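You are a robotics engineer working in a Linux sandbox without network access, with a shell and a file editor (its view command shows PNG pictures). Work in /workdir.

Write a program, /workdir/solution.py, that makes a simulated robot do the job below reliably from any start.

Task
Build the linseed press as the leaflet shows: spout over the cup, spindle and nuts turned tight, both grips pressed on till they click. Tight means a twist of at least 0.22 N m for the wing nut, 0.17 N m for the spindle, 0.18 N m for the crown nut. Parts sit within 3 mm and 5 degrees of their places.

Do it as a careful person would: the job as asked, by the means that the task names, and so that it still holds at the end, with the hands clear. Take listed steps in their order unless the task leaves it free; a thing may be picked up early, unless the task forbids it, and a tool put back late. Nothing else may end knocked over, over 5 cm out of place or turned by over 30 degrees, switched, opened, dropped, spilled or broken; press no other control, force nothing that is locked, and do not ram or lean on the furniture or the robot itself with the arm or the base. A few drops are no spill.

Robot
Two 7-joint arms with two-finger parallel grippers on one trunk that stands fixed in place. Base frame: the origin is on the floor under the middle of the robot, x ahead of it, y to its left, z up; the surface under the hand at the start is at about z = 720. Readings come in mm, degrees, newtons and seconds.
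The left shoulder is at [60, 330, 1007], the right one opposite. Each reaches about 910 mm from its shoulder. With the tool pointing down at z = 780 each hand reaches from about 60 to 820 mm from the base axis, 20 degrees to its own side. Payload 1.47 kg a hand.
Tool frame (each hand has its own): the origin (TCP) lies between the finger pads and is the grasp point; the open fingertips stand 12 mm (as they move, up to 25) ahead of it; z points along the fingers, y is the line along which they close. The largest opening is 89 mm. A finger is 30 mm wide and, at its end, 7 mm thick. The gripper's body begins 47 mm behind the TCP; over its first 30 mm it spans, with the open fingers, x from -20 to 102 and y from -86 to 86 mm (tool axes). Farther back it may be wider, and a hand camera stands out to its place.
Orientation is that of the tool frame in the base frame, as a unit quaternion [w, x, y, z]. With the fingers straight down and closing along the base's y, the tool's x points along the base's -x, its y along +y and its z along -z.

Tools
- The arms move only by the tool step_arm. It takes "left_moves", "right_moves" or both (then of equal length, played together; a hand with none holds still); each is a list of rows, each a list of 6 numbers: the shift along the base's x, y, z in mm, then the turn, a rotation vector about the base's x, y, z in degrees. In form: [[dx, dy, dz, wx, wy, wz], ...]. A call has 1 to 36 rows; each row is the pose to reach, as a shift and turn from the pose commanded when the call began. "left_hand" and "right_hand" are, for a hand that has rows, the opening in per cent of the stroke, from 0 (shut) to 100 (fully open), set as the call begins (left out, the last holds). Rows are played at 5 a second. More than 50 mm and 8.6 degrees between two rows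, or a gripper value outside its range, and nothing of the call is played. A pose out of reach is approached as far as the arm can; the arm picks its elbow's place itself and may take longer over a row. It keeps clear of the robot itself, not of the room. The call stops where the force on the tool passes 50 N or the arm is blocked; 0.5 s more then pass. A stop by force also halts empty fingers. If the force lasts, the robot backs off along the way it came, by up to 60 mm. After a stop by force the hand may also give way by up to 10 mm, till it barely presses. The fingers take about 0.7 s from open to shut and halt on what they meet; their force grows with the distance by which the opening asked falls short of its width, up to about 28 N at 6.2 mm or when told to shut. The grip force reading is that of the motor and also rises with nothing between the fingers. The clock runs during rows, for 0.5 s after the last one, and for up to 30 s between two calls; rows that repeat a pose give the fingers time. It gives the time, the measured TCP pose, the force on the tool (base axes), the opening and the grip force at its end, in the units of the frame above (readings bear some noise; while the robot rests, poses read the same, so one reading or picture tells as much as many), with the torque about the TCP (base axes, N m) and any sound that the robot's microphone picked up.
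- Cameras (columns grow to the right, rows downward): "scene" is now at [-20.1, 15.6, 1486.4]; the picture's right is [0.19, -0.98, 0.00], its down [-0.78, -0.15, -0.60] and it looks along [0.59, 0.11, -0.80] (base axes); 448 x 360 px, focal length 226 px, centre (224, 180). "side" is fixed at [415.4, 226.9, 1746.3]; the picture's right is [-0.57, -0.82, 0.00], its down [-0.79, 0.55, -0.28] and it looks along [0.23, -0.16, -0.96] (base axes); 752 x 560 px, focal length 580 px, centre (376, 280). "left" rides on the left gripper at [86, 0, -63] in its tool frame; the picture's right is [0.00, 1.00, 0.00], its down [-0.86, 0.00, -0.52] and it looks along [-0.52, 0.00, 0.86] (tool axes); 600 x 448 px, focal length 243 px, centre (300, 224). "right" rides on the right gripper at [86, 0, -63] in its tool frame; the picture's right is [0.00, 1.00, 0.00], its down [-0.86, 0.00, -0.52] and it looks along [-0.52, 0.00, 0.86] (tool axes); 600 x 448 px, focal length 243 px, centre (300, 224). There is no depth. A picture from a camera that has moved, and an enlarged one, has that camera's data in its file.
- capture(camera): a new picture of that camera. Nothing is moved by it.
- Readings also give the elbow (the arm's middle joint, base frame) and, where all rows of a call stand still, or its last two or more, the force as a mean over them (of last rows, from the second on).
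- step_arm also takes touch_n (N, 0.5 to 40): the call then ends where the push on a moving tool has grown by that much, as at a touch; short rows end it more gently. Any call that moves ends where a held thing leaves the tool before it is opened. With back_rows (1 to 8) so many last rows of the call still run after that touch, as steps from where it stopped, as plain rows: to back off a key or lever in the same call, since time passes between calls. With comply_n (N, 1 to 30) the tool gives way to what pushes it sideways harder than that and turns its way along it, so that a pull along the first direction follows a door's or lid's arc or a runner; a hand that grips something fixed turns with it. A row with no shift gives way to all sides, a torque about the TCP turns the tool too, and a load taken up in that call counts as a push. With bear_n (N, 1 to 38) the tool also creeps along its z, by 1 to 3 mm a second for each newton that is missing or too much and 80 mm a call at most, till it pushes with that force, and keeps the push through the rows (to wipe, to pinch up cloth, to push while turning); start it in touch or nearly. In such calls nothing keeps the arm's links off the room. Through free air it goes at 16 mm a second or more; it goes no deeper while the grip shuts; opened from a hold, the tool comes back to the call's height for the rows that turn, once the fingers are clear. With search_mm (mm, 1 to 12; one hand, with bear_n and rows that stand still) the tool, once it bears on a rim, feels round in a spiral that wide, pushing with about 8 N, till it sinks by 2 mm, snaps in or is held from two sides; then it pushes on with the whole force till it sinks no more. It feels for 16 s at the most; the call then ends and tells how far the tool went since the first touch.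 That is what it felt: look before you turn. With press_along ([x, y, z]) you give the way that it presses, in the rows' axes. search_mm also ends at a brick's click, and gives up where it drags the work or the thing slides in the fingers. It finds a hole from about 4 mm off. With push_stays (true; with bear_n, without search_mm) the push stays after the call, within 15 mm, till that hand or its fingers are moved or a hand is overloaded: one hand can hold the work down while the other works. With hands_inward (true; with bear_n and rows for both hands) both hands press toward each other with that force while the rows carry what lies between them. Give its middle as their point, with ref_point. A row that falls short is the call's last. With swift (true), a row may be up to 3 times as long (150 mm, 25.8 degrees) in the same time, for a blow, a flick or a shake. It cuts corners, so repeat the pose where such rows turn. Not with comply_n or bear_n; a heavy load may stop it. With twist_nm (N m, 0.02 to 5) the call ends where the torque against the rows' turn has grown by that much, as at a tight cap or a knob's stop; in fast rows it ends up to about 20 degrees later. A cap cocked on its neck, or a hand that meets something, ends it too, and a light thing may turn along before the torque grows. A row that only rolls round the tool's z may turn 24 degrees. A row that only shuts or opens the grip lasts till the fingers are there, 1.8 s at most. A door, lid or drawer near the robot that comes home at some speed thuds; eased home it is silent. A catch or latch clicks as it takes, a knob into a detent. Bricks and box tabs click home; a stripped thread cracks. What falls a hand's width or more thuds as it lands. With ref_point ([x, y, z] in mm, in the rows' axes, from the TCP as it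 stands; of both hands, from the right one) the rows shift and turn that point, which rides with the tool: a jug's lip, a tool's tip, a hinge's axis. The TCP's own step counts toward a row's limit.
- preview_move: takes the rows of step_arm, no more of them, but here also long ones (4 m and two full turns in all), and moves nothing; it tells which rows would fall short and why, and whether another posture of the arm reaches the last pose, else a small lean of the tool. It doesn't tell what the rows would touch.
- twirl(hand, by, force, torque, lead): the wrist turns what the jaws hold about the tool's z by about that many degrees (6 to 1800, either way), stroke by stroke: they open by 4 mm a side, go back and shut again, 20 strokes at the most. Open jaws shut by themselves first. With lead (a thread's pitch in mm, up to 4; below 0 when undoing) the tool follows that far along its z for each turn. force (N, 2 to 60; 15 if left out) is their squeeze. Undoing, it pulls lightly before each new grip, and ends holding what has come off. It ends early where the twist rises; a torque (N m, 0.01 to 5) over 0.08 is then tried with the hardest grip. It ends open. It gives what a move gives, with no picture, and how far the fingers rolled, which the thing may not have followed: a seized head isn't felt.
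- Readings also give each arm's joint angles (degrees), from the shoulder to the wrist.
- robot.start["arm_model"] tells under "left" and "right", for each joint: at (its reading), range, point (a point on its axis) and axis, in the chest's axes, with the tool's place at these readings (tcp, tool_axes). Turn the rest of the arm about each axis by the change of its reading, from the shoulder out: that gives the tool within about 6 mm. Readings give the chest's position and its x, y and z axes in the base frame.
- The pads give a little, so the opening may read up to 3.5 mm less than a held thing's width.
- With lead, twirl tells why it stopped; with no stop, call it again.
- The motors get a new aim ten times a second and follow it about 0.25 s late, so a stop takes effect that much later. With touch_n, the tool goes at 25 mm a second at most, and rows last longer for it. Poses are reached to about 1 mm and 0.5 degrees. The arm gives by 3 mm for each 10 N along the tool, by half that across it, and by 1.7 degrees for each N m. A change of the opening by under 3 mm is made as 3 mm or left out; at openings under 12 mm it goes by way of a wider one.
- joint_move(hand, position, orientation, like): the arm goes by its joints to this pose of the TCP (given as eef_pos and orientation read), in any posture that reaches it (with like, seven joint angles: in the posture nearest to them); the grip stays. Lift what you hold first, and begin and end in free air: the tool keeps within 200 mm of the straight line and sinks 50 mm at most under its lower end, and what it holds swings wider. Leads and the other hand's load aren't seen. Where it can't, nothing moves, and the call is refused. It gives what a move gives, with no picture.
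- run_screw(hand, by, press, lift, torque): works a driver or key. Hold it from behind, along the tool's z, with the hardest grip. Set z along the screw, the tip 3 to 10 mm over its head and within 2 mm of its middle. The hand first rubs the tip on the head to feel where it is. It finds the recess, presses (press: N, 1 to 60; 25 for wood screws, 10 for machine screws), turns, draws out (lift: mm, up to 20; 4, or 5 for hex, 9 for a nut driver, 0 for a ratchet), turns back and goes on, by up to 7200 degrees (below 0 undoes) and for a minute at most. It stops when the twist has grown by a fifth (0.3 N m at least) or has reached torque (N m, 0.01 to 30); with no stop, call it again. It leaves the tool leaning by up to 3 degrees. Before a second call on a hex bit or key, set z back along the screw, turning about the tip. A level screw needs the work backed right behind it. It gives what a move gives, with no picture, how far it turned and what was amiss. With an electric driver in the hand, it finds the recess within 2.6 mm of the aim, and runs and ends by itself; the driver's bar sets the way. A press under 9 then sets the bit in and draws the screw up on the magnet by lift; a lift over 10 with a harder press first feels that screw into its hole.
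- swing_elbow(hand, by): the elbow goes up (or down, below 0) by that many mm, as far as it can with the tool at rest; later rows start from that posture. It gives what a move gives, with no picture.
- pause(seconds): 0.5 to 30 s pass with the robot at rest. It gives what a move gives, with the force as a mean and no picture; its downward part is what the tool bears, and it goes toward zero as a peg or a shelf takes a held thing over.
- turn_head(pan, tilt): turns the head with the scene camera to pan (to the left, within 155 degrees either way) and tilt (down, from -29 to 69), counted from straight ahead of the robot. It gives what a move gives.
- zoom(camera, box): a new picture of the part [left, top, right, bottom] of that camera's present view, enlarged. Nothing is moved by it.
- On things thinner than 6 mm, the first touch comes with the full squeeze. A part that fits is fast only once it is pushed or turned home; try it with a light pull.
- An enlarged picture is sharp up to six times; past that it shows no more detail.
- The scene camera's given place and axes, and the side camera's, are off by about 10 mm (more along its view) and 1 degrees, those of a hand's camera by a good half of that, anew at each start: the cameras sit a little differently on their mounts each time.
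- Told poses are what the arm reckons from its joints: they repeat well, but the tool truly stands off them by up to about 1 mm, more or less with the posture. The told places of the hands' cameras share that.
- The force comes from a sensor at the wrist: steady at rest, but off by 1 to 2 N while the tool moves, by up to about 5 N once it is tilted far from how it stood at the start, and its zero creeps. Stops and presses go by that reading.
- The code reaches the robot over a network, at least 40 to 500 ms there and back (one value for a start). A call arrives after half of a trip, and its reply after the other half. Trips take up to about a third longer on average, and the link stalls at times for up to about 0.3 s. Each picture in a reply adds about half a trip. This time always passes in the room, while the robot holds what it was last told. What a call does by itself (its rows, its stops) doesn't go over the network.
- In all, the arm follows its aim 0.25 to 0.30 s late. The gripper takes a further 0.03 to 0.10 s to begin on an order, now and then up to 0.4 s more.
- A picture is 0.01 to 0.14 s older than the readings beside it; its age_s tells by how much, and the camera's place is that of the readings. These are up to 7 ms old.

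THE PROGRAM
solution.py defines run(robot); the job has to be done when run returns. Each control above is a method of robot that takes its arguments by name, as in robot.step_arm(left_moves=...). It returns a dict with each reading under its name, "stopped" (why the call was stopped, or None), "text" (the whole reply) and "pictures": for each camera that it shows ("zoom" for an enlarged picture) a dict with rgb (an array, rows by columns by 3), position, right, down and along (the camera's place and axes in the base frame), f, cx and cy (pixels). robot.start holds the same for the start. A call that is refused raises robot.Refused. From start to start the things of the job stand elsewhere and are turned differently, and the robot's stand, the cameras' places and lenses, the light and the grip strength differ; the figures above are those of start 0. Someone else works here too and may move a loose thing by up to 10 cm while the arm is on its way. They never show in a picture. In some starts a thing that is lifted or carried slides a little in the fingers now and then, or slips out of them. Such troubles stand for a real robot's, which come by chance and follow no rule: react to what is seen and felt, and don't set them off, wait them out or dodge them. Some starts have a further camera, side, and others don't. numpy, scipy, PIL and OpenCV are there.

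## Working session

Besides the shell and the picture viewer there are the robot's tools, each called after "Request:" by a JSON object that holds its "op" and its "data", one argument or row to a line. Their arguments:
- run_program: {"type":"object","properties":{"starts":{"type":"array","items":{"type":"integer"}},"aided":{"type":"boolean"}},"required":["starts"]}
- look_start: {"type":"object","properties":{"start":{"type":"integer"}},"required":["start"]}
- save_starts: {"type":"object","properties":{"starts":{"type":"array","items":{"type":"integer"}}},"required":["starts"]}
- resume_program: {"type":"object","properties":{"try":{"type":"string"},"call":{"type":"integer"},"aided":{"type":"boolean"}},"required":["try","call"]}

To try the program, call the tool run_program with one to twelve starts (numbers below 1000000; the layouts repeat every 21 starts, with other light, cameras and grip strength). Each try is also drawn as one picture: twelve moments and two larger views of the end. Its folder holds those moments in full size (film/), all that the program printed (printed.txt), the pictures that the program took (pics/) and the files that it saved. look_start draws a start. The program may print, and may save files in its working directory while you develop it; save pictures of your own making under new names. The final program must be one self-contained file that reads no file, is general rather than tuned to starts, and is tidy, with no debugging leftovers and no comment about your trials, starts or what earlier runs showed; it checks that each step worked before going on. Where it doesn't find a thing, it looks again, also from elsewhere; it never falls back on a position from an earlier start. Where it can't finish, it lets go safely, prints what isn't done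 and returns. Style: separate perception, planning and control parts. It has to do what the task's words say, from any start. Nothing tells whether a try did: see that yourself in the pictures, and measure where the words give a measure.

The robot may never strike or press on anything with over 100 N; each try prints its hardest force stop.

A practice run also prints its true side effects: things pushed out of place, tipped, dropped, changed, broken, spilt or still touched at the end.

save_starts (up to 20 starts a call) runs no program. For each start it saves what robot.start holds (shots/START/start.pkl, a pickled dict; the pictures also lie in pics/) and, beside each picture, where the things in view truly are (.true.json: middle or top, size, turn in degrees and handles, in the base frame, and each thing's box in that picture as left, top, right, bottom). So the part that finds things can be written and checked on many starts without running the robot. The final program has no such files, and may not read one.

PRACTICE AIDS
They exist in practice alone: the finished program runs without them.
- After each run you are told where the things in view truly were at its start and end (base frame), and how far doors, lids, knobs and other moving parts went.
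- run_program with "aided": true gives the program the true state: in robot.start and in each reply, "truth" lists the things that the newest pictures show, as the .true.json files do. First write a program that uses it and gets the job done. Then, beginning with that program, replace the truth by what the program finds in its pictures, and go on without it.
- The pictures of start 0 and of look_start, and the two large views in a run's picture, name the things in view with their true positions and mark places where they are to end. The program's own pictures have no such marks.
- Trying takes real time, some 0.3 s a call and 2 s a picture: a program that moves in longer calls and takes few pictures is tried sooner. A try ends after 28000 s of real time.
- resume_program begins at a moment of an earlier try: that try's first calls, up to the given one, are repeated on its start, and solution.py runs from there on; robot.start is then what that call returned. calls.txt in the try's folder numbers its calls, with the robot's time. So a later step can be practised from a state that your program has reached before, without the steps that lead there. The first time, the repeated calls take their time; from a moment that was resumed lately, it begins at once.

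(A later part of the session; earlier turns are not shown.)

```bash
cd /workdir && ls -la . src dev runs | head -100 && cat src/a_geometry.py src/b_parts.py
```

```text
.:
total 40
drwxr-xr-x  8 agent agent 4096 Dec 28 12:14 .
drwxr-xr-x 22 root  root  4096 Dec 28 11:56 ..
drwxr-xr-x  2 agent agent 4096 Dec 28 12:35 dev
drwxr-xr-x  2 agent agent 4096 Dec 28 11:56 pics
drwxr-xr-x 21 agent agent 4096 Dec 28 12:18 runs
drwxr-xr-x 22 agent agent 4096 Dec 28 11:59 shots
-rw-r--r--  1 agent agent 6464 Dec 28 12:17 solution.py
drwxr-xr-x  2 agent agent 4096 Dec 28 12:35 src
drwxr-xr-x  3 agent agent 4096 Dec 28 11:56 start0

dev:
total 64
drwxr-xr-x 2 agent agent 4096 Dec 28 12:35 .
drwxr-xr-x 8 agent agent 4096 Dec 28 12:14 ..
-rw-r--r-- 1 agent agent 2291 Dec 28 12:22 c4.py
-rw-r--r-- 1 agent agent  440 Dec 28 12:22 cb.pkl
-rw-r--r-- 1 agent agent 1029 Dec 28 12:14 dv.py
-rw-r--r-- 1 agent agent 2123 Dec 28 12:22 e4.py
-rw-r--r-- 1 agent agent 2055 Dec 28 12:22 f1.py
-rw-r--r-- 1 agent agent 1657 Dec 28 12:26 f3.py
-rw-r--r-- 1 agent agent 3453 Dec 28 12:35 fing.pkl
-rw-r--r-- 1 agent agent 3011 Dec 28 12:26 fing2.pkl
-rw-r--r-- 1 agent agent 7840 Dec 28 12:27 g0.py
-rw-r--r-- 1 agent agent  561 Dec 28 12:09 mont.py
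-rw-r--r-- 1 agent agent 2229 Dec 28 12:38 sv.py
-rw-r--r-- 1 agent agent 4341 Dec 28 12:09 xl.py

runs:
total 84
drwxr-xr-x 21 agent agent 4096 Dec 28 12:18 .
drwxr-xr-x  8 agent agent 4096 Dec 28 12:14 ..
drwxr-xr-x  3 agent agent 4096 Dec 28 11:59 002_start1
drwxr-xr-x  4 agent agent 4096 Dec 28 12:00 003_start0
drwxr-xr-x  4 agent agent 4096 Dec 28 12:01 004_start0
drwxr-xr-x  4 agent agent 4096 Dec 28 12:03 005_start0
drwxr-xr-x  4 agent agent 4096 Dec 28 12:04 006_start0
drwxr-xr-x  4 agent agent 4096 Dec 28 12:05 007_start0
drwxr-xr-x  4 agent agent 4096 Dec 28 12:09 008_start0
drwxr-xr-x  4 agent agent 4096 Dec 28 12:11 009_start0
drwxr-xr-x  4 agent agent 4096 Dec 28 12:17 010_start0
drwxr-xr-x  4 agent agent 4096 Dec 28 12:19 011_start0
drwxr-xr-x  4 agent agent 4096 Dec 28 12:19 011_start1
drwxr-xr-x  4 agent agent 4096 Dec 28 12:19 011_start11
drwxr-xr-x  4 agent agent 4096 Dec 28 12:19 011_start12
drwxr-xr-x  4 agent agent 4096 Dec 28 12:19 011_start2
drwxr-xr-x  4 agent agent 4096 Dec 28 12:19 011_start3
drwxr-xr-x  4 agent agent 4096 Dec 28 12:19 011_start4
drwxr-xr-x  4 agent agent 4096 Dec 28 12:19 011_start5
drwxr-xr-x  4 agent agent 4096 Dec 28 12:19 011_start6
drwxr-xr-x  4 agent agent 4096 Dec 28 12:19 011_start7

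src:
total 56
drwxr-xr-x 2 agent agent  4096 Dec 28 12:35 .
drwxr-xr-x 8 agent agent  4096 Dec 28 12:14 ..
-rw-r--r-- 1 agent agent 11228 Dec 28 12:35 a_geometry.py
-rw-r--r-- 1 agent agent  8329 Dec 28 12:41 b_parts.py
-rw-r--r-- 1 agent agent 12028 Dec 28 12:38 c_edges.py
-rw-r--r-- 1 agent agent  8522 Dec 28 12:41 d_detect.py
import copy
import functools
import itertools
import re

import cv2
import numpy as np
from scipy.spatial.transform import Rotation

# =============================================================================
# Geometry: poses are 4x4 matrices, lengths are mm and angles are degrees
# =============================================================================

X, Y, Z = np.eye(3)


def norm(v):
    return float(np.linalg.norm(v))


def unit(v):
    v = np.asarray(v, float)
    return v / np.maximum(np.linalg.norm(v, axis=-1, keepdims=True), 1e-12)


def wrap(angle, period=360.0):
    return (angle + period / 2) % period - period / 2


def bearing(v):
    return float(np.degrees(np.arctan2(v[1], v[0])))


def heading(angle):
    return np.array([np.cos(np.radians(angle)), np.sin(np.radians(angle)), 0.0])


def angle_between(a, b):
    return float(np.degrees(np.arccos(np.clip(unit(a) @ unit(b), -1, 1))))


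def rotation(vector):
    """The matrix of a rotation vector."""
    return cv2.Rodrigues(np.radians(np.asarray(vector, float)))[0]


def rotation_vector(matrix):
    return np.degrees(Rotation.from_matrix(matrix[:3, :3]).as_rotvec())


def frame(position=(0, 0, 0), axes=None):
    pose = np.eye(4)
    pose[:3, 3] = position
    if axes is not None:
        pose[:3, :3] = axes[:3, :3]
    return pose


def shift(x=0.0, y=0.0, z=0.0):
    return frame((x, y, z))


def turn(x=0.0, y=0.0, z=0.0):
    return frame(axes=rotation((x, y, z)))


def inverse(pose):
    back = pose[:3, :3].T
    return frame(-back @ pose[:3, 3], back)


def apply(pose, points):
    return np.asarray(points, float) @ pose[:3, :3].T + pose[:3, 3]


def moved(pose, by):
    return frame(pose[:3, 3] + by, pose)


def turned_about(pose, pivot, vector):
    """The pose after a turn by a rotation vector about a point, both in the base frame."""
    matrix = rotation(vector)
    return frame(pivot + matrix @ (pose[:3, 3] - pivot), matrix @ pose[:3, :3])


def swing(source, target):
    """The shortest rotation vector that takes one direction to another."""
    return unit(np.cross(source, target)) * angle_between(source, target)


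def between(a, b, share):
    """The pose at a share of the straight way from a to b."""
    vector = rotation_vector(b[:3, :3] @ a[:3, :3].T)
    return frame(a[:3, 3] + share * (b[:3, 3] - a[:3, 3]), rotation(vector * share) @ a[:3, :3])


def distance(a, b):
    """How far two poses are apart, as a length and an angle."""
    return norm(a[:3, 3] - b[:3, 3]), norm(rotation_vector(a[:3, :3] @ b[:3, :3].T))


def lean(pose):
    return angle_between(pose[:3, 2], Z)


def yaw(pose):
    return bearing(pose[:3, 0])


class Solid:
    """A convex or hollow piece of a shape, described by a flat outline in its own frame."""

    SKIN = 0.25  # a ray is hidden only where it runs deeper than this through the solid

    def __init__(self, outline, low, high, place, drawn, opaque=True):
        self.outline = np.array(outline, float)
        self.low, self.high = np.array(low, float), np.array(high, float)
        self.place = np.eye(4) if place is None else place
        self.back = inverse(self.place)
        self.drawn, self.opaque = drawn, opaque
        self.cell = max(0.1, np.ptp(self.outline, axis=0).max() / 700)
        self.corner = self.outline.min(0) - 1
        raster = np.zeros(((self.outline.max(0) + 1 - self.corner) / self.cell).astype(int)[::-1], np.uint8)
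        cv2.fillPoly(raster, [np.round((self.outline - self.corner) / self.cell).astype(np.int32)], 1)
        self.raster = cv2.distanceTransform(raster, cv2.DIST_L2, 3) * self.cell > self.SKIN + self.cell

    def placed(self, pose):
        other = copy.copy(self)
        other.place = pose @ self.place
        other.back = inverse(other.place)
        return other

    def rim(self, step):
        """Evenly spread points on the flat outline."""
        return np.vstack([np.linspace(a, b, int(norm(b - a) / step) + 1, endpoint=False)
                          for a, b in zip(self.outline, np.roll(self.outline, -1, 0))])

    def covers(self, a, b):
        rows, columns = self.raster.shape
        i = np.clip(((a - self.corner[0]) / self.cell + 0.5).astype(int), 0, columns - 1)
        j = np.clip(((b - self.corner[1]) / self.cell + 0.5).astype(int), 0, rows - 1)
        return self.raster[j, i]

    def hides(self, points, eye):
        """Which of the points cannot be seen from the eye, both in the shape's frame."""
        start = apply(self.back, points)
        ray = apply(self.back, eye) - start
        ray[np.abs(ray) < 1e-9] = 1e-9
        a, b = (self.low - start) / ray, (self.high - start) / ray
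        enter = np.maximum(np.minimum(a, b).max(1), 0)
        leave = np.minimum(np.maximum(a, b).min(1), 1)
        hidden = leave > enter
        if hidden.any():
            steps = enter[hidden, None] + (leave - enter)[hidden, None] * np.linspace(0.01, 0.99, 28) ** 1.4
            hidden[hidden] = self.inside(start[hidden, None] + steps[..., None] * ray[hidden, None]).any(1)
        return hidden

    @staticmethod
    def line(a, b, step):
        count = max(1, int(norm(b - a) / step))
        share = (np.arange(count)[:, None] + 0.5) / count
        return a + share * (b - a), np.tile(unit(b - a), (count, 1))

    def edges(self, eye, step):
        """Points and tangents on the sharp edges and on the silhouette, in the shape's frame."""
        pieces = self.local_edges(apply(self.back, eye), step) if self.drawn else []
        if not pieces:
            return np.zeros((0, 3)), np.zeros((0, 3))
        points, tangents = (np.vstack(column) for column in zip(*pieces))
        return apply(self.place, points), tangents @ self.place[:3, :3].T


class Lathe(Solid):
    """A profile of (radius, z) corners turned about z. A third entry marks a corner as smooth."""

    def __init__(self, profile, place=None, drawn=True):
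        self.sharp = [corner[:2] for corner in profile if len(corner) == 2 and corner[0] > 0]
        outline = np.array([corner[:2] for corner in profile], float)
        self.sides = [(a, b) for a, b in zip(outline[:-1], outline[1:]) if b[1] > a[1] and a[0] + b[0] > 0]
        radius = outline[:, 0].max()
        low, high = (-radius, -radius, outline[:, 1].min()), (radius, radius, outline[:, 1].max())
        outline = outline.copy()
        outline[outline[:, 0] == 0, 0] = -1
        super().__init__(outline, low, high, place, drawn)

    def inside(self, p):
        return self.covers(np.hypot(p[..., 0], p[..., 1]), p[..., 2])

    def surface(self, step):
        rings = []
        for radius, z in self.rim(step):
            angles = np.linspace(0, 2 * np.pi, int(2 * np.pi * max(radius, 0) / step) + 1, endpoint=False)
            rings.append(np.column_stack([radius * np.cos(angles), radius * np.sin(angles), 0 * angles + z]))
        return apply(self.place, np.vstack(rings))

    def local_edges(self, eye, step):
        pieces = []
        for radius, z in self.sharp:
            angles = np.linspace(0, 2 * np.pi, max(8, int(2 * np.pi * radius / step)), endpoint=False)
            c, s = np.cos(angles), np.sin(angles)
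            pieces.append((np.column_stack([radius * c, radius * s, 0 * c + z]), np.column_stack([-s, c, 0 * c])))
        for (r0, z0), (r1, z1) in self.sides:
            cosine = (r0 + (r1 - r0) / (z1 - z0) * (eye[2] - z0)) / max(np.hypot(eye[0], eye[1]), 1e-6)
            if abs(cosine) < 1 and np.hypot(r1 - r0, z1 - z0) > step / 2:
                for sign in (1, -1):
                    radial = heading(bearing(eye) + sign * np.degrees(np.arccos(cosine)))
                    pieces.append(self.line(r0 * radial + z0 * Z, r1 * radial + z1 * Z, step))
        return pieces


class Prism(Solid):
    """An outline of (x, y) corners drawn out along z."""

    def __init__(self, outline, bottom, top, place=None, drawn=True, opaque=True):
        outline = np.array(outline, float)
        super().__init__(outline, (*outline.min(0), bottom), (*outline.max(0), top), place, drawn, opaque)

    def inside(self, p):
        level = (p[..., 2] > self.low[2] + self.SKIN) & (p[..., 2] < self.high[2] - self.SKIN)
        return level & self.covers(p[..., 0], p[..., 1])

    def surface(self, step):
        cap = np.mgrid[self.low[0]:self.high[0]:step, self.low[1]:self.high[1]:step].reshape(2, -1).T
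        cap, rim = cap[self.covers(*cap.T)], self.rim(step)
        levels = np.linspace(self.low[2], self.high[2], int((self.high[2] - self.low[2]) / step) + 2)
        layers = [(rim, z) for z in levels] + [(cap, levels[0]), (cap, levels[-1])]
        return apply(self.place, np.vstack([np.column_stack([flat, np.full(len(flat), z)]) for flat, z in layers]))

    def local_edges(self, eye, step):
        corners = np.column_stack([self.outline, np.zeros(len(self.outline))])
        bottom, top = self.low[2] * Z, self.high[2] * Z
        pieces = []
        for before, corner, after in zip(np.roll(corners, 1, 0), corners, np.roll(corners, -1, 0)):
            if norm(after - corner) > step / 2:
                pieces += [self.line(corner + level, after + level, step) for level in (bottom, top)]
            facing = [np.cross(side, eye - corner)[2] > 0 for side in (corner - before, after - corner)]
            if facing[0] != facing[1] or angle_between(corner - before, after - corner) > 40:
                pieces.append(self.line(corner + bottom, corner + top, step))
        return pieces


def block(xs, ys, zs, place=None, **looks):
    return Prism([(xs[0], ys[0]), (xs[1], ys[0]), (xs[1], ys[1]), (xs[0], ys[1])], *zs, place, **looks)


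def rounded(corners, radius):
    """A convex, anticlockwise outline with its corners rounded."""
    corners = np.array(corners, float)
    outline = []
    for before, corner, after in zip(np.roll(corners, 1, 0), corners, np.roll(corners, -1, 0)):
        first = bearing(corner - before) - 90
        sweep = wrap(bearing(after - corner) - 90 - first)
        centre = corner - heading(first + sweep / 2)[:2] * radius / np.cos(np.radians(sweep / 2))
        outline += [centre + radius * heading(a)[:2] for a in np.linspace(first, first + sweep, 5)]
    return outline


class Shape:
    """A union of solids."""

    def __init__(self, *solids):
        self.solids = solids
        corners = np.vstack([apply(s.place, list(itertools.product(*zip(s.low, s.high)))) for s in solids])
        self.low, self.high = corners.min(0), corners.max(0)
        self.middle = (self.low + self.high) / 2
        self.corners = np.array(list(itertools.product(*zip(self.low, self.high))))

    def hides(self, points, eye):
        hidden = np.zeros(len(points), bool)
        for solid in self.solids:
            if solid.opaque:
                hidden[~hidden] = solid.hides(points[~hidden], eye)
        return hidden

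    def surface(self):
        return np.vstack([solid.surface(1.2) for solid in self.solids]).astype(np.float32)

    def placed(self, pose):
        return [solid.placed(pose) for solid in self.solids]

    def edges(self, eye, step):
        points, tangents = zip(*(solid.edges(eye, step) for solid in self.solids))
        return np.vstack(points), np.vstack(tangents)


# =============================================================================
# The kit and the hand: shapes in their own frames, z up as the leaflet draws them
# =============================================================================

TABLE = 720.0
ROD_X, ROD_TOP, SEAT_Y = 68.0, 182.0, -79.0
PIN_X, PIN_TOP = 52.0, 28.0
RACK_PEG_X, RACK_TOP = 60.0, 12.0


class Hold:
    """Where the fingers may close on a part: along a span of a line that runs with its z.

    turns lists the ways that the fingers may close, counted from the part's y; None allows all.
    """

    def __init__(self, width, span, x=0.0, turns=None, cost=0.0):
        self.width, self.span, self.x, self.cost = width, span, x, cost
        self.turns = range(0, 360, 15) if turns is None else [a + half for a in turns for half in (0, 180)]


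class Kind:
    """A sort of part.

    period: after how many degrees about z it looks the same again, 0 if it is round.
    rests: the turns about x that it can lie in; the first `usual` of them are those of a kit laid out.
    """

    def __init__(self, name, solids, colour, count=1, period=0, holds=(), rests=(0,), usual=1):
        self.name, self.colour, self.count, self.period, self.holds = name, colour, count, period, holds
        self.shape = Shape(*solids)
        self.rests, self.usual = rests, usual

    def resting(self, x, y, angle, rest=0):
        """The pose on the table with the part's middle over x, y."""
        pose = turn(z=angle) @ turn(x=rest)
        middle = apply(pose, self.shape.middle)
        return moved(pose, (x - middle[0], y - middle[1], TABLE - self.depth(rest)))

    @functools.cache
    def depth(self, rest):
        return float(apply(turn(x=rest), self.shape.surface)[:, 2].min())

    def headings(self, rest, step):
        """The turns about the vertical that look different in that rest."""
        period = self.period if rest % 180 == 0 else 360
        return np.arange(0, period, step) if period else [0]


def both_ends(make):
    return [make(turn(z=angle)) for angle in (0, 180)]


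BASE = Kind("base", [
    Prism(rounded([(-97.8, 57.8), (-97.8, -29.8), (-49.7, -107.8), (49.7, -107.8), (97.8, -29.8), (97.8, 57.8)], 15),
          1.5, 13.7),
    *both_ends(lambda end: Lathe([(0, 12), (3.9, 12, 0), (3.9, 180), (3, ROD_TOP), (0, ROD_TOP)], end @ shift(ROD_X))),
    Lathe([(0, 12), (18, 12, 0), (18, 46, 0), (48, 46, 0), (48, 51.7), (0, 51.7)]),
    Lathe([(22.2, 14), (25.3, 14, 0), (25.3, 18.4), (23.8, 18.4), (22.2, 17, 0)], shift(y=SEAT_Y)),
    *[block((42.6, 46.5), (-6, 6), (51, 57.5), turn(z=angle), drawn=False) for angle in (90, 20, 160, -38, -142)],
    *[block(xs, (-48, -43), (51, 57.5), drawn=False) for xs in ((-15, -10.5), (10.5, 15))],
], "green", period=360)

RACK = Kind("rack", [
    block((-85, 85), (-28, 28), (0, 11)),
    Lathe([(6.6, 11, 0), (11.9, 11, 0), (11.9, 40.5), (6.6, 40.5)]),
], "wood", period=180)

CUP = Kind("cup", [
    Lathe([(0, 0), (19, 0), (21, 2), (21, 31.9), (19.4, 33), (17.9, 31.9), (17.9, 3, 0), (0, 3)]),
], "steel", holds=[Hold(42, (3, 31))], rests=(0, 90, 180))

PAN = Kind("pan", [
    Lathe([(0, 0), (42, 0), (42, 17.1), (39, 17.1), (39, 3), (5, 3), (5, 8.7), (3.5, 11.2), (0, 11.2)]),
    *[block(xs, (-65.8, -41), (0, 17.1)) for xs in ((-9.6, -6.9), (6.9, 9.6))],
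    block((-9.6, 9.6), (-65.8, -41), (0, 3), drawn=False),
], "steel", period=360, holds=[Hold(84, (1, 17), turns=range(45, 136, 15))], rests=(0, 180))

PLATE = Kind("plate", [
    Lathe([(5.5, 0), (21.6, 0), (21.6, 10.4), (20.1, 12), (18.3, 12), (17.3, 11, 0), (16.4, 12), (12.4, 12),
           (11.4, 11, 0), (10.4, 12), (5.5, 12)]),
], "brass", holds=[Hold(43.2, (0.5, 10.4))], rests=(0, 180))

RING = Kind("ring", [
    Lathe([(22.2, 4.7), (25.6, 4.7, 0), (25.6, 0), (29.2, 0), (29.2, 17.1), (28.5, 17.9), (25.2, 17.9), (25.2, 20.8),
           (24.2, 21.8), (23.2, 21.8), (22.2, 20.8)]),
], "steel", count=3, holds=[Hold(58.4, (0.5, 17))], rests=(0, 180, 90))

PUCK = Kind("puck", [
    Lathe([(0, 0), (19.5, 0, 0), (21, 1.5), (21, 22), (19, 24), (0, 24)]),
], "wood", holds=[Hold(42, (2, 22))], rests=(0, 90))

PISTON = Kind("piston", [
    Lathe([(0, 0), (20.3, 0, 0), (21.7, 1.5), (21.7, 19), (20.7, 20), (12, 20, 0), (12, 35), (11, 36, 0), (0, 36)]),
], "green", holds=[Hold(24, (21, 35)), Hold(43.4, (2, 19), cost=2)], rests=(0, 90, 180, 122))

PILLAR = Kind("pillar", [
    Lathe([(4.55, 1.5), (6.1, 0), (10, 0), (10, 125), (6.1, 125), (4.55, 123.5)]),
], "steel", count=2, holds=[Hold(20, (95, 124)), Hold(20, (65, 95), cost=2)], rests=(90, 0), usual=0)

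CROSSHEAD = Kind("crosshead", [
    *both_ends(lambda end: Lathe([(4.7, 0), (14, 0), (14, 17.6), (4.7, 17.6)], end @ shift(ROD_X))),
    *both_ends(lambda end: Prism([(14, 0), (58, 0), (58, 14.5), (14, 20.5)], -9, 9, end @ turn(x=90))),
    Lathe([(6.5, 0), (17, 0), (17, 23.6), (8, 23.6), (6.5, 22.2)]),
], "green", period=180, rests=(0, 90, -90, 180),
    holds=[Hold(34, (1, 23), turns=(-15, 0, 15)),
           *[Hold(18, (1, 16), x, turns=(0,), cost=6) for x in (-36, 36)],
           *[Hold(28, (1, 17), x, turns=(-30, -15, 0, 15, 30), cost=12) for x in (-ROD_X, ROD_X)]])

WASHER = Kind("washer", [
    Lathe([(4.55, 1.05), (5.55, 0), (12, 0), (12, 6), (5.55, 6), (4.55, 4.95)]),
], "steel", count=2, holds=[Hold(24, (0, 6))])

WING_NUT = Kind("wing nut", [
    Lathe([(4.3, 0), (9.1, 0), (9.1, 11.6), (4.3, 11.6)]),
    *both_ends(lambda end: Prism([(8, 0.6), (9.3, 0.6), (19.7, 12.8), (19.1, 19.1), (14.2, 19.8), (7.9, 11.6)],
                                 -1.7, 1.7, end @ turn(x=90))),
], "brass", count=2, period=180, holds=[Hold(18.2, (0, 11.5), turns=(0,))], rests=(0, 180, 125, -125))

SPINDLE_BODY = Lathe([(0, 0), (3, 0), (4.8, 3.1, 0), (4.8, 23, 0), (5.85, 23), (5.85, 53, 0), (12.8, 53, 0), (13.9, 54.1),
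                      (13.9, 66.1), (12.8, 67.2, 0), (2.9, 67.2, 0), (2.9, 90.2), (1.7, 91.5, 0), (0, 91.5)])
SPINDLE = Kind("spindle", [
    SPINDLE_BODY, Lathe([(0, 67), (6, 67, 0), (6, 78.8, 0), (0, 78.8)], drawn=False),
], "steel", holds=[Hold(27.8, (54, 66)), Hold(11.7, (25, 51), cost=5)], rests=(80, 114))
SPINDLE_WITH_DRIVE = Shape(SPINDLE_BODY, block((-5.9, 5.9), (-3.9, 3.9), (67.2, 78.6)))

BAR = Kind("bar", [
    *both_ends(lambda end: Lathe([(0, 0), (12, 0), (12, 11), (4, 11, 0), (4, 26.3), (3, PIN_TOP), (0, PIN_TOP)],
                                 end @ shift(PIN_X))),
    *both_ends(lambda end: Prism([(12, -8.45), (44, -6.3), (44, 6.3), (12, 8.45)], 0, 11.9, end)),
    block((-13.3, 13.3), (-11.4, 11.4), (0, 11.9)),
    block((-6.45, 6.45), (-4.5, 4.5), (6, 11.9), opaque=False),
], "green", period=180, rests=(0, 90, -90, 180),
    holds=[Hold(22.8, (0.5, 11.5), turns=(0,)), *[Hold(8, (13, 26), x, cost=12) for x in (-PIN_X, PIN_X)]])

CROWN = Kind("crown nut", [
    Lathe([(3.2, 10), (3.2, 0), (13.4, 0), (13.4, 15.3), (11, 18, 0), (6, 20.3, 0), (0, 21)]),
], "brass", holds=[Hold(26.8, (0.5, 15))], rests=(0, 90, 180))

GRIP = Kind("grip", [
    Lathe([(0, 17), (4.2, 17, 0), (4.2, 1.2), (5.5, 0), (9.5, 0), (11.5, 18), (11.5, 28, 0), (9, 33), (0, 33)]),
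], "wood", count=2, holds=[Hold(23, (17, 29))], rests=(90, 83.7, 0, 180), usual=2)

KINDS = [BASE, RACK, CROSSHEAD, BAR, PISTON, PLATE, CROWN, WING_NUT, PUCK, GRIP, PAN, RING, CUP, WASHER, SPINDLE, PILLAR]

STROKE = 88.8
CAMERA_MOUNT = frame((86, 0, -63), np.array([[0, 1, 0], [-0.85618, 0, -0.51668], [-0.51668, 0, 0.85618]]).T)
PAD_HALF, PAD_SETBACK, PAD_LENGTH = 14.65, 1.55, 37.4


def fingertip(opening):
    """How far the fingertips stand ahead of the TCP."""
    return np.sqrt(55 ** 2 - (opening / 2 - 9) ** 2) - 30.45


FINGER = Shape(
    Prism(rounded([(-PAD_HALF, -38.95), (PAD_HALF, -38.95), (PAD_HALF, -PAD_SETBACK), (-PAD_HALF, -PAD_SETBACK)], 3),
          -2.1, -0.06),
    Prism([(-15.8, -40.1), (15.8, -40.1)] + rounded([(-15.8, -40), (15.8, -40), (15.8, 0), (-15.8, 0)], 4.2)[10:],
          -7.07, -2.1),
    block((-7.7, 7.7), (-40, -11.55), (-14.04, -7.07)),
    block((-12, 12), (-62, -33), (-28, -7.5), drawn=False),
    block((-8, 8), (-56, -40.6), (-25, -3), drawn=False),
)


def finger_shape(opening):
    """Both fingers in the tool frame."""
    return Shape(*[solid for side in (0, 180)
                   for solid in FINGER.placed(turn(z=side) @ shift(0, opening / 2, fingertip(opening)) @ turn(x=90))])
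```

```bash
cd /workdir && cat src/c_edges.py src/d_detect.py
```

```text
# =============================================================================
# Perception: fitting shapes to the edges in pictures
# =============================================================================

class View:
    """A picture with the place of its camera and the things known to stand in the way."""

    def __init__(self, picture, camera, blockers=()):
        self.rgb = picture["rgb"]
        self.camera = camera
        self.focal = float(picture["f"])
        self.centre = np.array([picture["cx"], picture["cy"]], float) - 0.5
        self.size = np.array(self.rgb.shape[1::-1])
        self.blockers = list(blockers)
        self.tone = cv2.GaussianBlur(np.sqrt(self.rgb.astype(np.float32) + 6), (0, 0), 0.8)
        slope = np.linalg.norm(self.tone[::3, 2::3] - self.tone[::3, :-2:3], axis=2) / 2
        self.noise = max(float(np.quantile(slope, 0.35)), 0.012)
        self.oriented = {}

    def around(self, points, margin):
        """The piece of this view that shows the points, with a margin in pixels."""
        pixels = self.project(points)
        low = np.clip(pixels.min(0) - margin, 0, self.size - 16).astype(int)
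        high = np.clip(pixels.max(0) + margin, low + 16, self.size).astype(int)
        piece = copy.copy(self)
        piece.rgb, piece.tone = (np.array(image[low[1]:high[1], low[0]:high[0]]) for image in (self.rgb, self.tone))
        piece.centre, piece.size, piece.oriented = self.centre - low, high - low, {}
        return piece

    @property
    def eye(self):
        return self.camera[:3, 3]

    def project(self, points, camera=None):
        camera = self.camera if camera is None else camera
        local = (np.asarray(points, float) - camera[:3, 3]) @ camera[:3, :3]
        return self.centre + self.focal * local[..., :2] / np.maximum(local[..., 2:], 1e-3)

    def shows(self, points, margin=4):
        pixels = self.project(points)
        ahead = (points - self.eye) @ self.camera[:3, 2] > 10
        return ahead & np.all((pixels > margin) & (pixels < self.size - 1 - margin), axis=-1)

    def hidden(self, points):
        hidden = np.zeros(len(points), bool)
        for shape, pose in self.blockers:
            back = inverse(pose)
            hidden[~hidden] = shape.hides(apply(back, points[~hidden]), apply(back, self.eye))
        return hidden

    def pixel_size(self, point):
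        return max((point - self.eye) @ self.camera[:3, 2], 10.0) / self.focal

    def on_level(self, pixel, z):
        """Where the ray through a pixel meets a level plane."""
        ray = self.camera[:3, :3] @ np.append((np.asarray(pixel) - self.centre) / self.focal, 1)
        return self.eye + ray * (z - self.eye[2]) / ray[2]

    def sample(self, pixels, image=None):
        grid = np.ascontiguousarray(pixels.reshape(len(pixels), -1, 2), np.float32)
        values = cv2.remap(self.tone if image is None else image, grid, None, cv2.INTER_LINEAR,
                           borderMode=cv2.BORDER_REPLICATE)
        return values.reshape(*pixels.shape[:-1], -1)

    def edge_maps(self, shrink):
        """For eight directions, how clearly an edge with that normal runs near each pixel."""
        if shrink not in self.oriented:
            tone = cv2.resize(self.tone, None, fx=1 / shrink, fy=1 / shrink, interpolation=cv2.INTER_AREA)
            gx, gy = (cv2.Sobel(tone, cv2.CV_32F, *order) / 8 for order in ((1, 0), (0, 1)))
            xx, xy, yy = (gx * gx).sum(2), (gx * gy).sum(2), (gy * gy).sum(2)
            strength = np.sqrt(xx + yy)
            around = cv2.blur(strength, (9, 9))
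            clear = strength ** 2 / (strength ** 2 + around ** 2 + (2.5 * self.noise) ** 2)
            direction = np.arctan2(2 * xy, xx - yy)
            maps = [clear * np.maximum(np.cos(direction - k * np.pi / 4), 0) ** 3 for k in range(8)]
            self.oriented[shrink] = [cv2.GaussianBlur(cv2.dilate(m.astype(np.float32), np.ones((2, 2))), (0, 0), 0.7)
                                     for m in maps]
        return self.oriented[shrink]


class Outline:
    """The edge points of a shape that a view should show, and the edges really found near them."""

    def __init__(self, view, shape, pose, spacing=5.0):
        self.view = view
        eye = apply(inverse(pose), view.eye)
        step = max(spacing * view.pixel_size(apply(pose, shape.middle)), 0.4)
        points, tangents = shape.edges(eye, step)
        keep = view.shows(apply(pose, points))
        keep[keep] = ~shape.hides(points[keep], eye)
        keep[keep] = ~view.hidden(apply(pose, points[keep]))
        self.points, self.tangents = points[keep], tangents[keep]
        self.lay(pose)

    def __len__(self):
        return len(self.points)

    def lay(self, pose):
        self.pixels = self.view.project(apply(pose, self.points))
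        self.along = unit(self.view.project(apply(pose, self.points + 0.1 * self.tangents)) - self.pixels)
        self.normals = self.along[:, ::-1] * (1, -1)

    def search(self, reach):
        """Finds, along each normal, the sub-pixel offsets of edges and how clear they are."""
        across = np.arange(-reach - 2, reach + 3.0)
        grid = (self.pixels[:, None, None] + across[None, :, None, None] * self.normals[:, None, None]
                + np.arange(-3, 4, 1.5)[None, None, :, None] * self.along[:, None, None])
        profile = self.view.sample(grid).mean(2)
        slope = np.linalg.norm(profile[:, 2:] - profile[:, :-2], axis=2) / 2
        before, middle, after = slope[:, :-2], slope[:, 1:-1], slope[:, 2:]
        peak = (middle >= before) & (middle > after)
        self.offsets = across[2:-2] + 0.5 * (before - after) / np.minimum(before - 2 * middle + after, -1e-6) * peak
        floor = 2.2 * self.view.noise + 0.15 * slope.max(1, keepdims=True)
        self.clarity = peak * middle ** 4 / (middle ** 4 + floor ** 4)

    def pull(self, at, spread):
        """For model edges at these offsets: the way to the edges that match them, and their weight."""
        gap = self.offsets - at[:, None]
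        weight = self.clarity * np.exp(-0.5 * (gap / spread) ** 2)
        total = weight.sum(1)
        return (weight * gap).sum(1) / np.maximum(total, 1e-9), total / (total + 0.15)

    def agreement(self):
        """For each edge point, how well an edge of the picture lies right on it."""
        self.search(3)
        return (self.clarity * np.exp(-0.5 * (self.offsets / 1.2) ** 2)).max(1)

    def votes(self, reach, shrink):
        """The mean edge response for each shift of the whole outline by up to reach shrunk pixels."""
        maps = self.view.edge_maps(shrink)
        rows, columns = maps[0].shape
        total = np.zeros((2 * reach + 1, 2 * reach + 1), np.float32)
        kinds = np.round(np.arctan2(self.normals[:, 1], self.normals[:, 0]) * 8 / np.pi).astype(int) % 8
        weights = (np.bincount(kinds)[kinds] + 3.0) ** -0.5
        corners = np.round((self.pixels + 0.5) / shrink).astype(int) - reach
        for (u, v), kind, weight in zip(corners, kinds, weights / weights.sum()):
            u0, v0, u1, v1 = max(u, 0), max(v, 0), min(u + len(total), columns), min(v + len(total), rows)
            if u1 > u0 and v1 > v0:
                total[v0 - v:v1 - v, u0 - u:u1 - u] += weight * maps[kind][v0:v1, u0:u1]
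        return total


def adjust(scene, slack, spreads=(4.0, 2.5, 1.5, 1.0)):
    """Finds the parameters that lay the model's edges on those of the pictures.

    scene(parameters) lists (view, camera, shape, pose); slack tells how far each parameter may
    be off zero. Returns the parameters, the share of edges that agree and the number of points.
    """
    slack = np.asarray(slack, float)
    values = np.zeros(len(slack))
    outlines = []
    for index, spread in enumerate(spreads):
        items = scene(values)
        if index in (0, 2):
            outlines = [Outline(view, shape, view.camera @ inverse(camera) @ pose)
                        for view, camera, shape, pose in items]
        used = [k for k, outline in enumerate(outlines) if len(outline)]
        if not used:
            return values, 0.0, 0
        nudged = [scene(values + 0.01 * step) for step in np.eye(len(values))]
        slopes = []
        for k in used:
            outline, (view, camera, _, pose) = outlines[k], items[k]
            outline.lay(view.camera @ inverse(camera) @ pose)
            outline.search(int(2.5 * spread) + 2)
            pixels = np.array([view.project(apply(other[k][3], outline.points), other[k][1]) for other in nudged])
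            slopes.append(((pixels - outline.pixels) * outline.normals).sum(2).T / 0.01)
        slope = np.vstack(slopes)
        change = np.zeros(len(values))
        for _ in range(6):
            gap, weight = map(np.concatenate, zip(*(outlines[k].pull(s @ change, spread)
                                                    for k, s in zip(used, slopes))))
            weight = weight / spread ** 2
            matrix = slope.T @ (weight[:, None] * slope) + np.diag(slack ** -2)
            change += np.linalg.solve(matrix, slope.T @ (weight * gap) - (values + change) / slack ** 2)
        values = values + change
    agreement = []
    for outline, (view, camera, _, pose) in zip(outlines, scene(values)):
        if len(outline):
            outline.lay(view.camera @ inverse(camera) @ pose)
            agreement.append(outline.agreement())
    agreement = np.concatenate(agreement)
    return values, float(agreement.mean()), len(agreement)


class Fit:
    """A pose found for a shape, with the share of its edges that the pictures confirm."""

    def __init__(self, pose, score=0.0, points=0):
        self.pose, self.score, self.points = pose, score, points


def refine(views, shape, pose, slack, axes=None, spreads=(4.0, 2.5, 1.5, 1.0)):
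    """Fits a pose that is nearly right. slack: three shifts and three turns along the given axes."""
    axes = np.eye(3) if axes is None else axes[:3, :3]
    slack = np.asarray(slack, float)
    free = slack > 0
    pivot = apply(pose, shape.middle)

    def placed(values):
        step = np.zeros(6)
        step[free] = values
        return moved(turned_about(pose, pivot, axes @ step[3:]), axes @ step[:3])

    def scene(values):
        at = placed(values)
        return [(view, view.camera, shape, at) for view in views]

    values, score, points = adjust(scene, slack[free], spreads)
    return Fit(placed(values), score, points)


def sweep(view, shape, poses, reach, plane=(X, Y), keep=3):
    """Slides each pose by up to reach in a plane and returns the best few places, best first."""
    found = []
    for pose in poses:
        middle = apply(pose, shape.middle)
        size = view.pixel_size(middle)
        shrink = int(np.clip(round(0.5 / size), 1, 4))
        outline = Outline(view, shape, pose, spacing=4.0 * shrink)
        if len(outline) < 12:
            continue
        middle = apply(pose, outline.points.mean(0))
        slope = np.column_stack([view.project(middle + way) - view.project(middle) for way in plane])
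        span = int(min(reach * np.abs(slope).sum(1).max() / shrink, 110)) + 1
        votes = outline.votes(span, shrink)
        rows, columns = np.nonzero(votes >= cv2.dilate(votes, np.ones((5, 5))))
        steps = np.linalg.solve(slope, np.array([columns - span, rows - span], float) * shrink).T
        scores = votes[rows, columns] * (np.linalg.norm(steps, axis=1) <= reach)
        found += [Fit(moved(pose, steps[k] @ np.array(plane)), float(scores[k]), len(outline))
                  for k in np.argsort(-scores)[:keep] if scores[k] > 0]
    return sorted(found, key=lambda fit: -fit.score)[:keep]


def locate(views, shape, poses, reach, slack, axes=None, keep=3):
    """Searches about the given poses and returns the best fit."""
    plane = (X, Y) if axes is None else (axes[:3, 0], axes[:3, 1])
    fits = [refine(views, shape, rough.pose, slack, axes) for rough in sweep(views[0], shape, poses, reach, plane, keep)]
    return max(fits, key=lambda fit: fit.score, default=Fit(poses[0]))


# =============================================================================
# Perception: finding parts on the table
# =============================================================================

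COLOURS = ("table", "steel", "green", "brass", "wood", "other", "glare", "unseen")
LIKENESS = {("steel", "glare"): 1, ("brass", "glare"): 0.9, ("brass", "steel"): 0.25, ("brass", "wood"): 0.4,
            ("green", "steel"): 0.2, ("wood", "brass"): 0.4}
PLAN_CELL = 2.0  # mm, the grain of the views from straight above in which parts are sought


def silhouette(view, shape, pose, grow=1.5):
    """The pixels that a shape covers, grown by some mm."""
    mask = np.zeros(view.size[::-1], np.uint8)
    points = apply(pose, shape.surface)
    points = points[view.shows(points, margin=0)]
    if len(points):
        columns, rows = np.round(view.project(points)).astype(int).T
        mask[rows, columns] = 1
        size = 2 * int(min(np.ceil(grow / view.pixel_size(points.mean(0))), 25)) + 1
        mask = cv2.dilate(mask, cv2.getStructuringElement(cv2.MORPH_ELLIPSE, (size, size)))
    return mask > 0


def stitched(tiles):
    """One picture from rows of equally enlarged pictures that adjoin, with their exposure evened out."""
    def gain(a, b):
        return np.median((a + 1.0) / (b + 1.0), axis=0)

    def joined(pieces, axis):
        for k in range(1, len(pieces)):
            pieces[k] = pieces[k] * gain(pieces[k - 1].take(-1, axis), pieces[k].take(0, axis)).astype(np.float32)
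        return np.concatenate(pieces, axis)

    rgb = joined([joined([tile["rgb"].astype(np.float32) for tile in row], 1) for row in tiles], 0)
    return dict(tiles[0][0], rgb=np.clip(rgb, 0, 255).astype(np.uint8))


def colours(view):
    """Labels each pixel by its hue against that of the blue table, which shadows leave alone."""
    smooth = cv2.GaussianBlur(view.rgb.astype(np.float32), (0, 0), 1.3) + 4
    red, blue = np.log(smooth[..., 0] / smooth[..., 1]), np.log(smooth[..., 2] / smooth[..., 1])
    bluish = (blue - red > 0.15) & (blue > 0.02) & (smooth[..., 1] > 45)
    table = (np.median(red[bluish]), np.median(blue[bluish])) if bluish.mean() > 0.12 else (-0.18, 0.14)
    red, blue = red - table[0], blue - table[1]
    labels = np.select(
        [red > 0.85,
         (red + blue < -0.14) & (red < 0.11),
         (blue < -0.34) & (blue < -0.12 - 1.45 * red),
         red > 0.31,
         (red - blue > 0.13) & (smooth[..., 0] > 235),
         red - blue > 0.13],
        [COLOURS.index(name) for name in ("other", "green", "brass", "wood", "glare", "steel")], 0).astype(np.uint8)
    for shape, pose in view.blockers:
        labels[silhouette(view, shape, pose)] = COLOURS.index("unseen")
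    return labels


def from_above(view, labels, z, low, high, cell=PLAN_CELL):
    """The labels as they would lie on a level plane, indexed by x and y from the low corner."""
    camera = np.array([[view.focal, 0, view.centre[0]], [0, view.focal, view.centre[1]], [0, 0, 1]]) @ view.camera[:3, :3].T
    mapping = camera @ np.column_stack([cell * Y, cell * X, np.array([low[0], low[1], z]) - view.eye])
    rows, columns = (np.subtract(high, low) / cell).astype(int)
    return cv2.warpPerspective(labels, mapping, (columns, rows), flags=cv2.WARP_INVERSE_MAP | cv2.INTER_NEAREST,
                               borderValue=COLOURS.index("unseen"))


@functools.cache
def stencil(kind, rest, angle):
    """A part seen from above: weights that add up to 1 on it, the same round it, and its usual height."""
    points = apply(kind.resting(0, 0, angle, rest), kind.shape.surface)
    half = int(np.abs(points[:, :2]).max() / PLAN_CELL) + 7
    tops = np.zeros((2 * half + 1, 2 * half + 1), np.float32)
    np.maximum.at(tops, tuple(np.round(points[:, :2] / PLAN_CELL).astype(int).T + half), points[:, 2])
    body = (tops > 0).astype(np.uint8)
    away = cv2.distanceTransform(1 - body, cv2.DIST_L2, 3) * PLAN_CELL
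    around = (away > 3) & (away < 11)
    return *((mask / mask.sum()).astype(np.float32) for mask in (body, around)), float(np.median(tops[tops > 0]))


def proposals(view, labels, kind, rests, low, high):
    """Poses at which a patch of the part's colour, with bare table round it, has about its size and form."""
    found = []
    for rest in rests:
        angles = kind.headings(rest, 10 if np.ptp(kind.shape.corners, axis=0).max() > 70 else 20)
        plan = from_above(view, labels, stencil(kind, rest, angles[0])[2], low, high)
        own = np.array([LIKENESS.get((kind.colour, name), kind.colour == name) for name in COLOURS], np.float32)[plan]
        crowd = 0.5 * own + np.array([name not in ("table", "unseen") for name in COLOURS], np.float32)[plan]
        answers = np.array([cv2.filter2D(own, -1, body, borderType=cv2.BORDER_CONSTANT) - cv2.filter2D(crowd, -1, around)
                            for body, around, _ in (stencil(kind, rest, angle) for angle in angles)])
        best = answers.max(0)
        for i, j in zip(*np.nonzero((best >= cv2.dilate(best, np.ones((13, 13)))) & (best > 0.18))):
            x, y = low[0] + PLAN_CELL * i, low[1] + PLAN_CELL * j
            likely = [k for k in np.argsort(-answers[:, i, j])[:6] if answers[k, i, j] > best[i, j] - 0.15]
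            found.append((float(best[i, j]), [kind.resting(x, y, angles[k], rest) for k in likely]))
    return sorted(found, key=lambda entry: -entry[0])


def on_table_slack(kind, pose, height=1.5):
    """The ways in which a resting part can be off its guessed pose."""
    turning = kind.period or 10 < lean(pose) < 170
    return 4, 4, height, 0, 0, 8 * bool(turning)


class Thing:
    """A part or fixture, and where it was last seen."""

    def __init__(self, kind, pose, score=1.0):
        self.kind, self.pose, self.score = kind, pose, score

    @property
    def middle(self):
        return apply(self.pose, self.kind.shape.middle)

    def overlaps(self, other):
        """Whether the two would share much of their ground."""
        cells = [{tuple(cell) for cell in np.unique(apply(t.pose, t.kind.shape.surface[::3])[:, :2] // 4, axis=0)}
                 for t in (self, other) if norm(self.middle - other.middle) < 200]
        return bool(cells) and len(cells[0] & cells[1]) > 0.3 * min(map(len, cells))


def sight(view, labels, kinds, low, high, tumbled=False):
    """What could be parts of these kinds in one view, within the given corners of the table."""
    seen = np.array([view.on_level(corner, TABLE) for corner in itertools.product(*zip((0, 0), view.size))])
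    if np.all((seen - view.eye) @ view.camera[:3, 2] > 0):
        low, high = np.maximum(low, seen.min(0)[:2]), np.minimum(high, seen.max(0)[:2])
    if np.any(np.subtract(high, low) < 30):
        return []
    labels = labels.copy()
    things = []
    for kind in kinds:
        rests = kind.rests if tumbled else kind.rests[:kind.usual]
        certain = 0
        for match, poses in proposals(view, labels, kind, rests, low, high)[:(2 + kind.count) * (1 + tumbled)]:
            piece = view.around(np.vstack([apply(pose, kind.shape.corners) for pose in poses]), 30)
            fit = locate([piece], kind.shape, poses, 12, on_table_slack(kind, poses[0]), keep=2)
            whole = view.shows(apply(fit.pose, kind.shape.surface[::50])).mean()
            things.append(Thing(kind, fit.pose, (fit.score + 0.5 * match) / 1.5 * min(1, 0.4 + 0.7 * whole)))
            things[-1].d = (fit.score, match, whole)
            if things[-1].score > 0.7:
                labels[silhouette(view, kind.shape, fit.pose, 2.5)] = COLOURS.index("unseen")
                certain += 1
            if certain == kind.count and not tumbled:
                break
    return things


def choose(candidates, wanted, taken=()):
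    """The likeliest candidates that leave each other room, as many of each kind as are wanted.

    A candidate counts for more where several views agree on it.
    """
    def support(thing):
        scores = sorted((other.score for other in candidates if other.kind is thing.kind
                         and norm(other.middle - thing.middle) < 5 and other is not thing), reverse=True)
        return thing.score + 0.15 * min(sum(scores[:1]), thing.score)

    chosen = []
    for thing in sorted(candidates, key=support, reverse=True):
        if (thing.score > 0.4 and sum(other.kind is thing.kind for other in chosen) < wanted.get(thing.kind, 0)
                and not any(thing.overlaps(other) for other in (*taken, *chosen))):
            chosen.append(thing)
    return chosen
```

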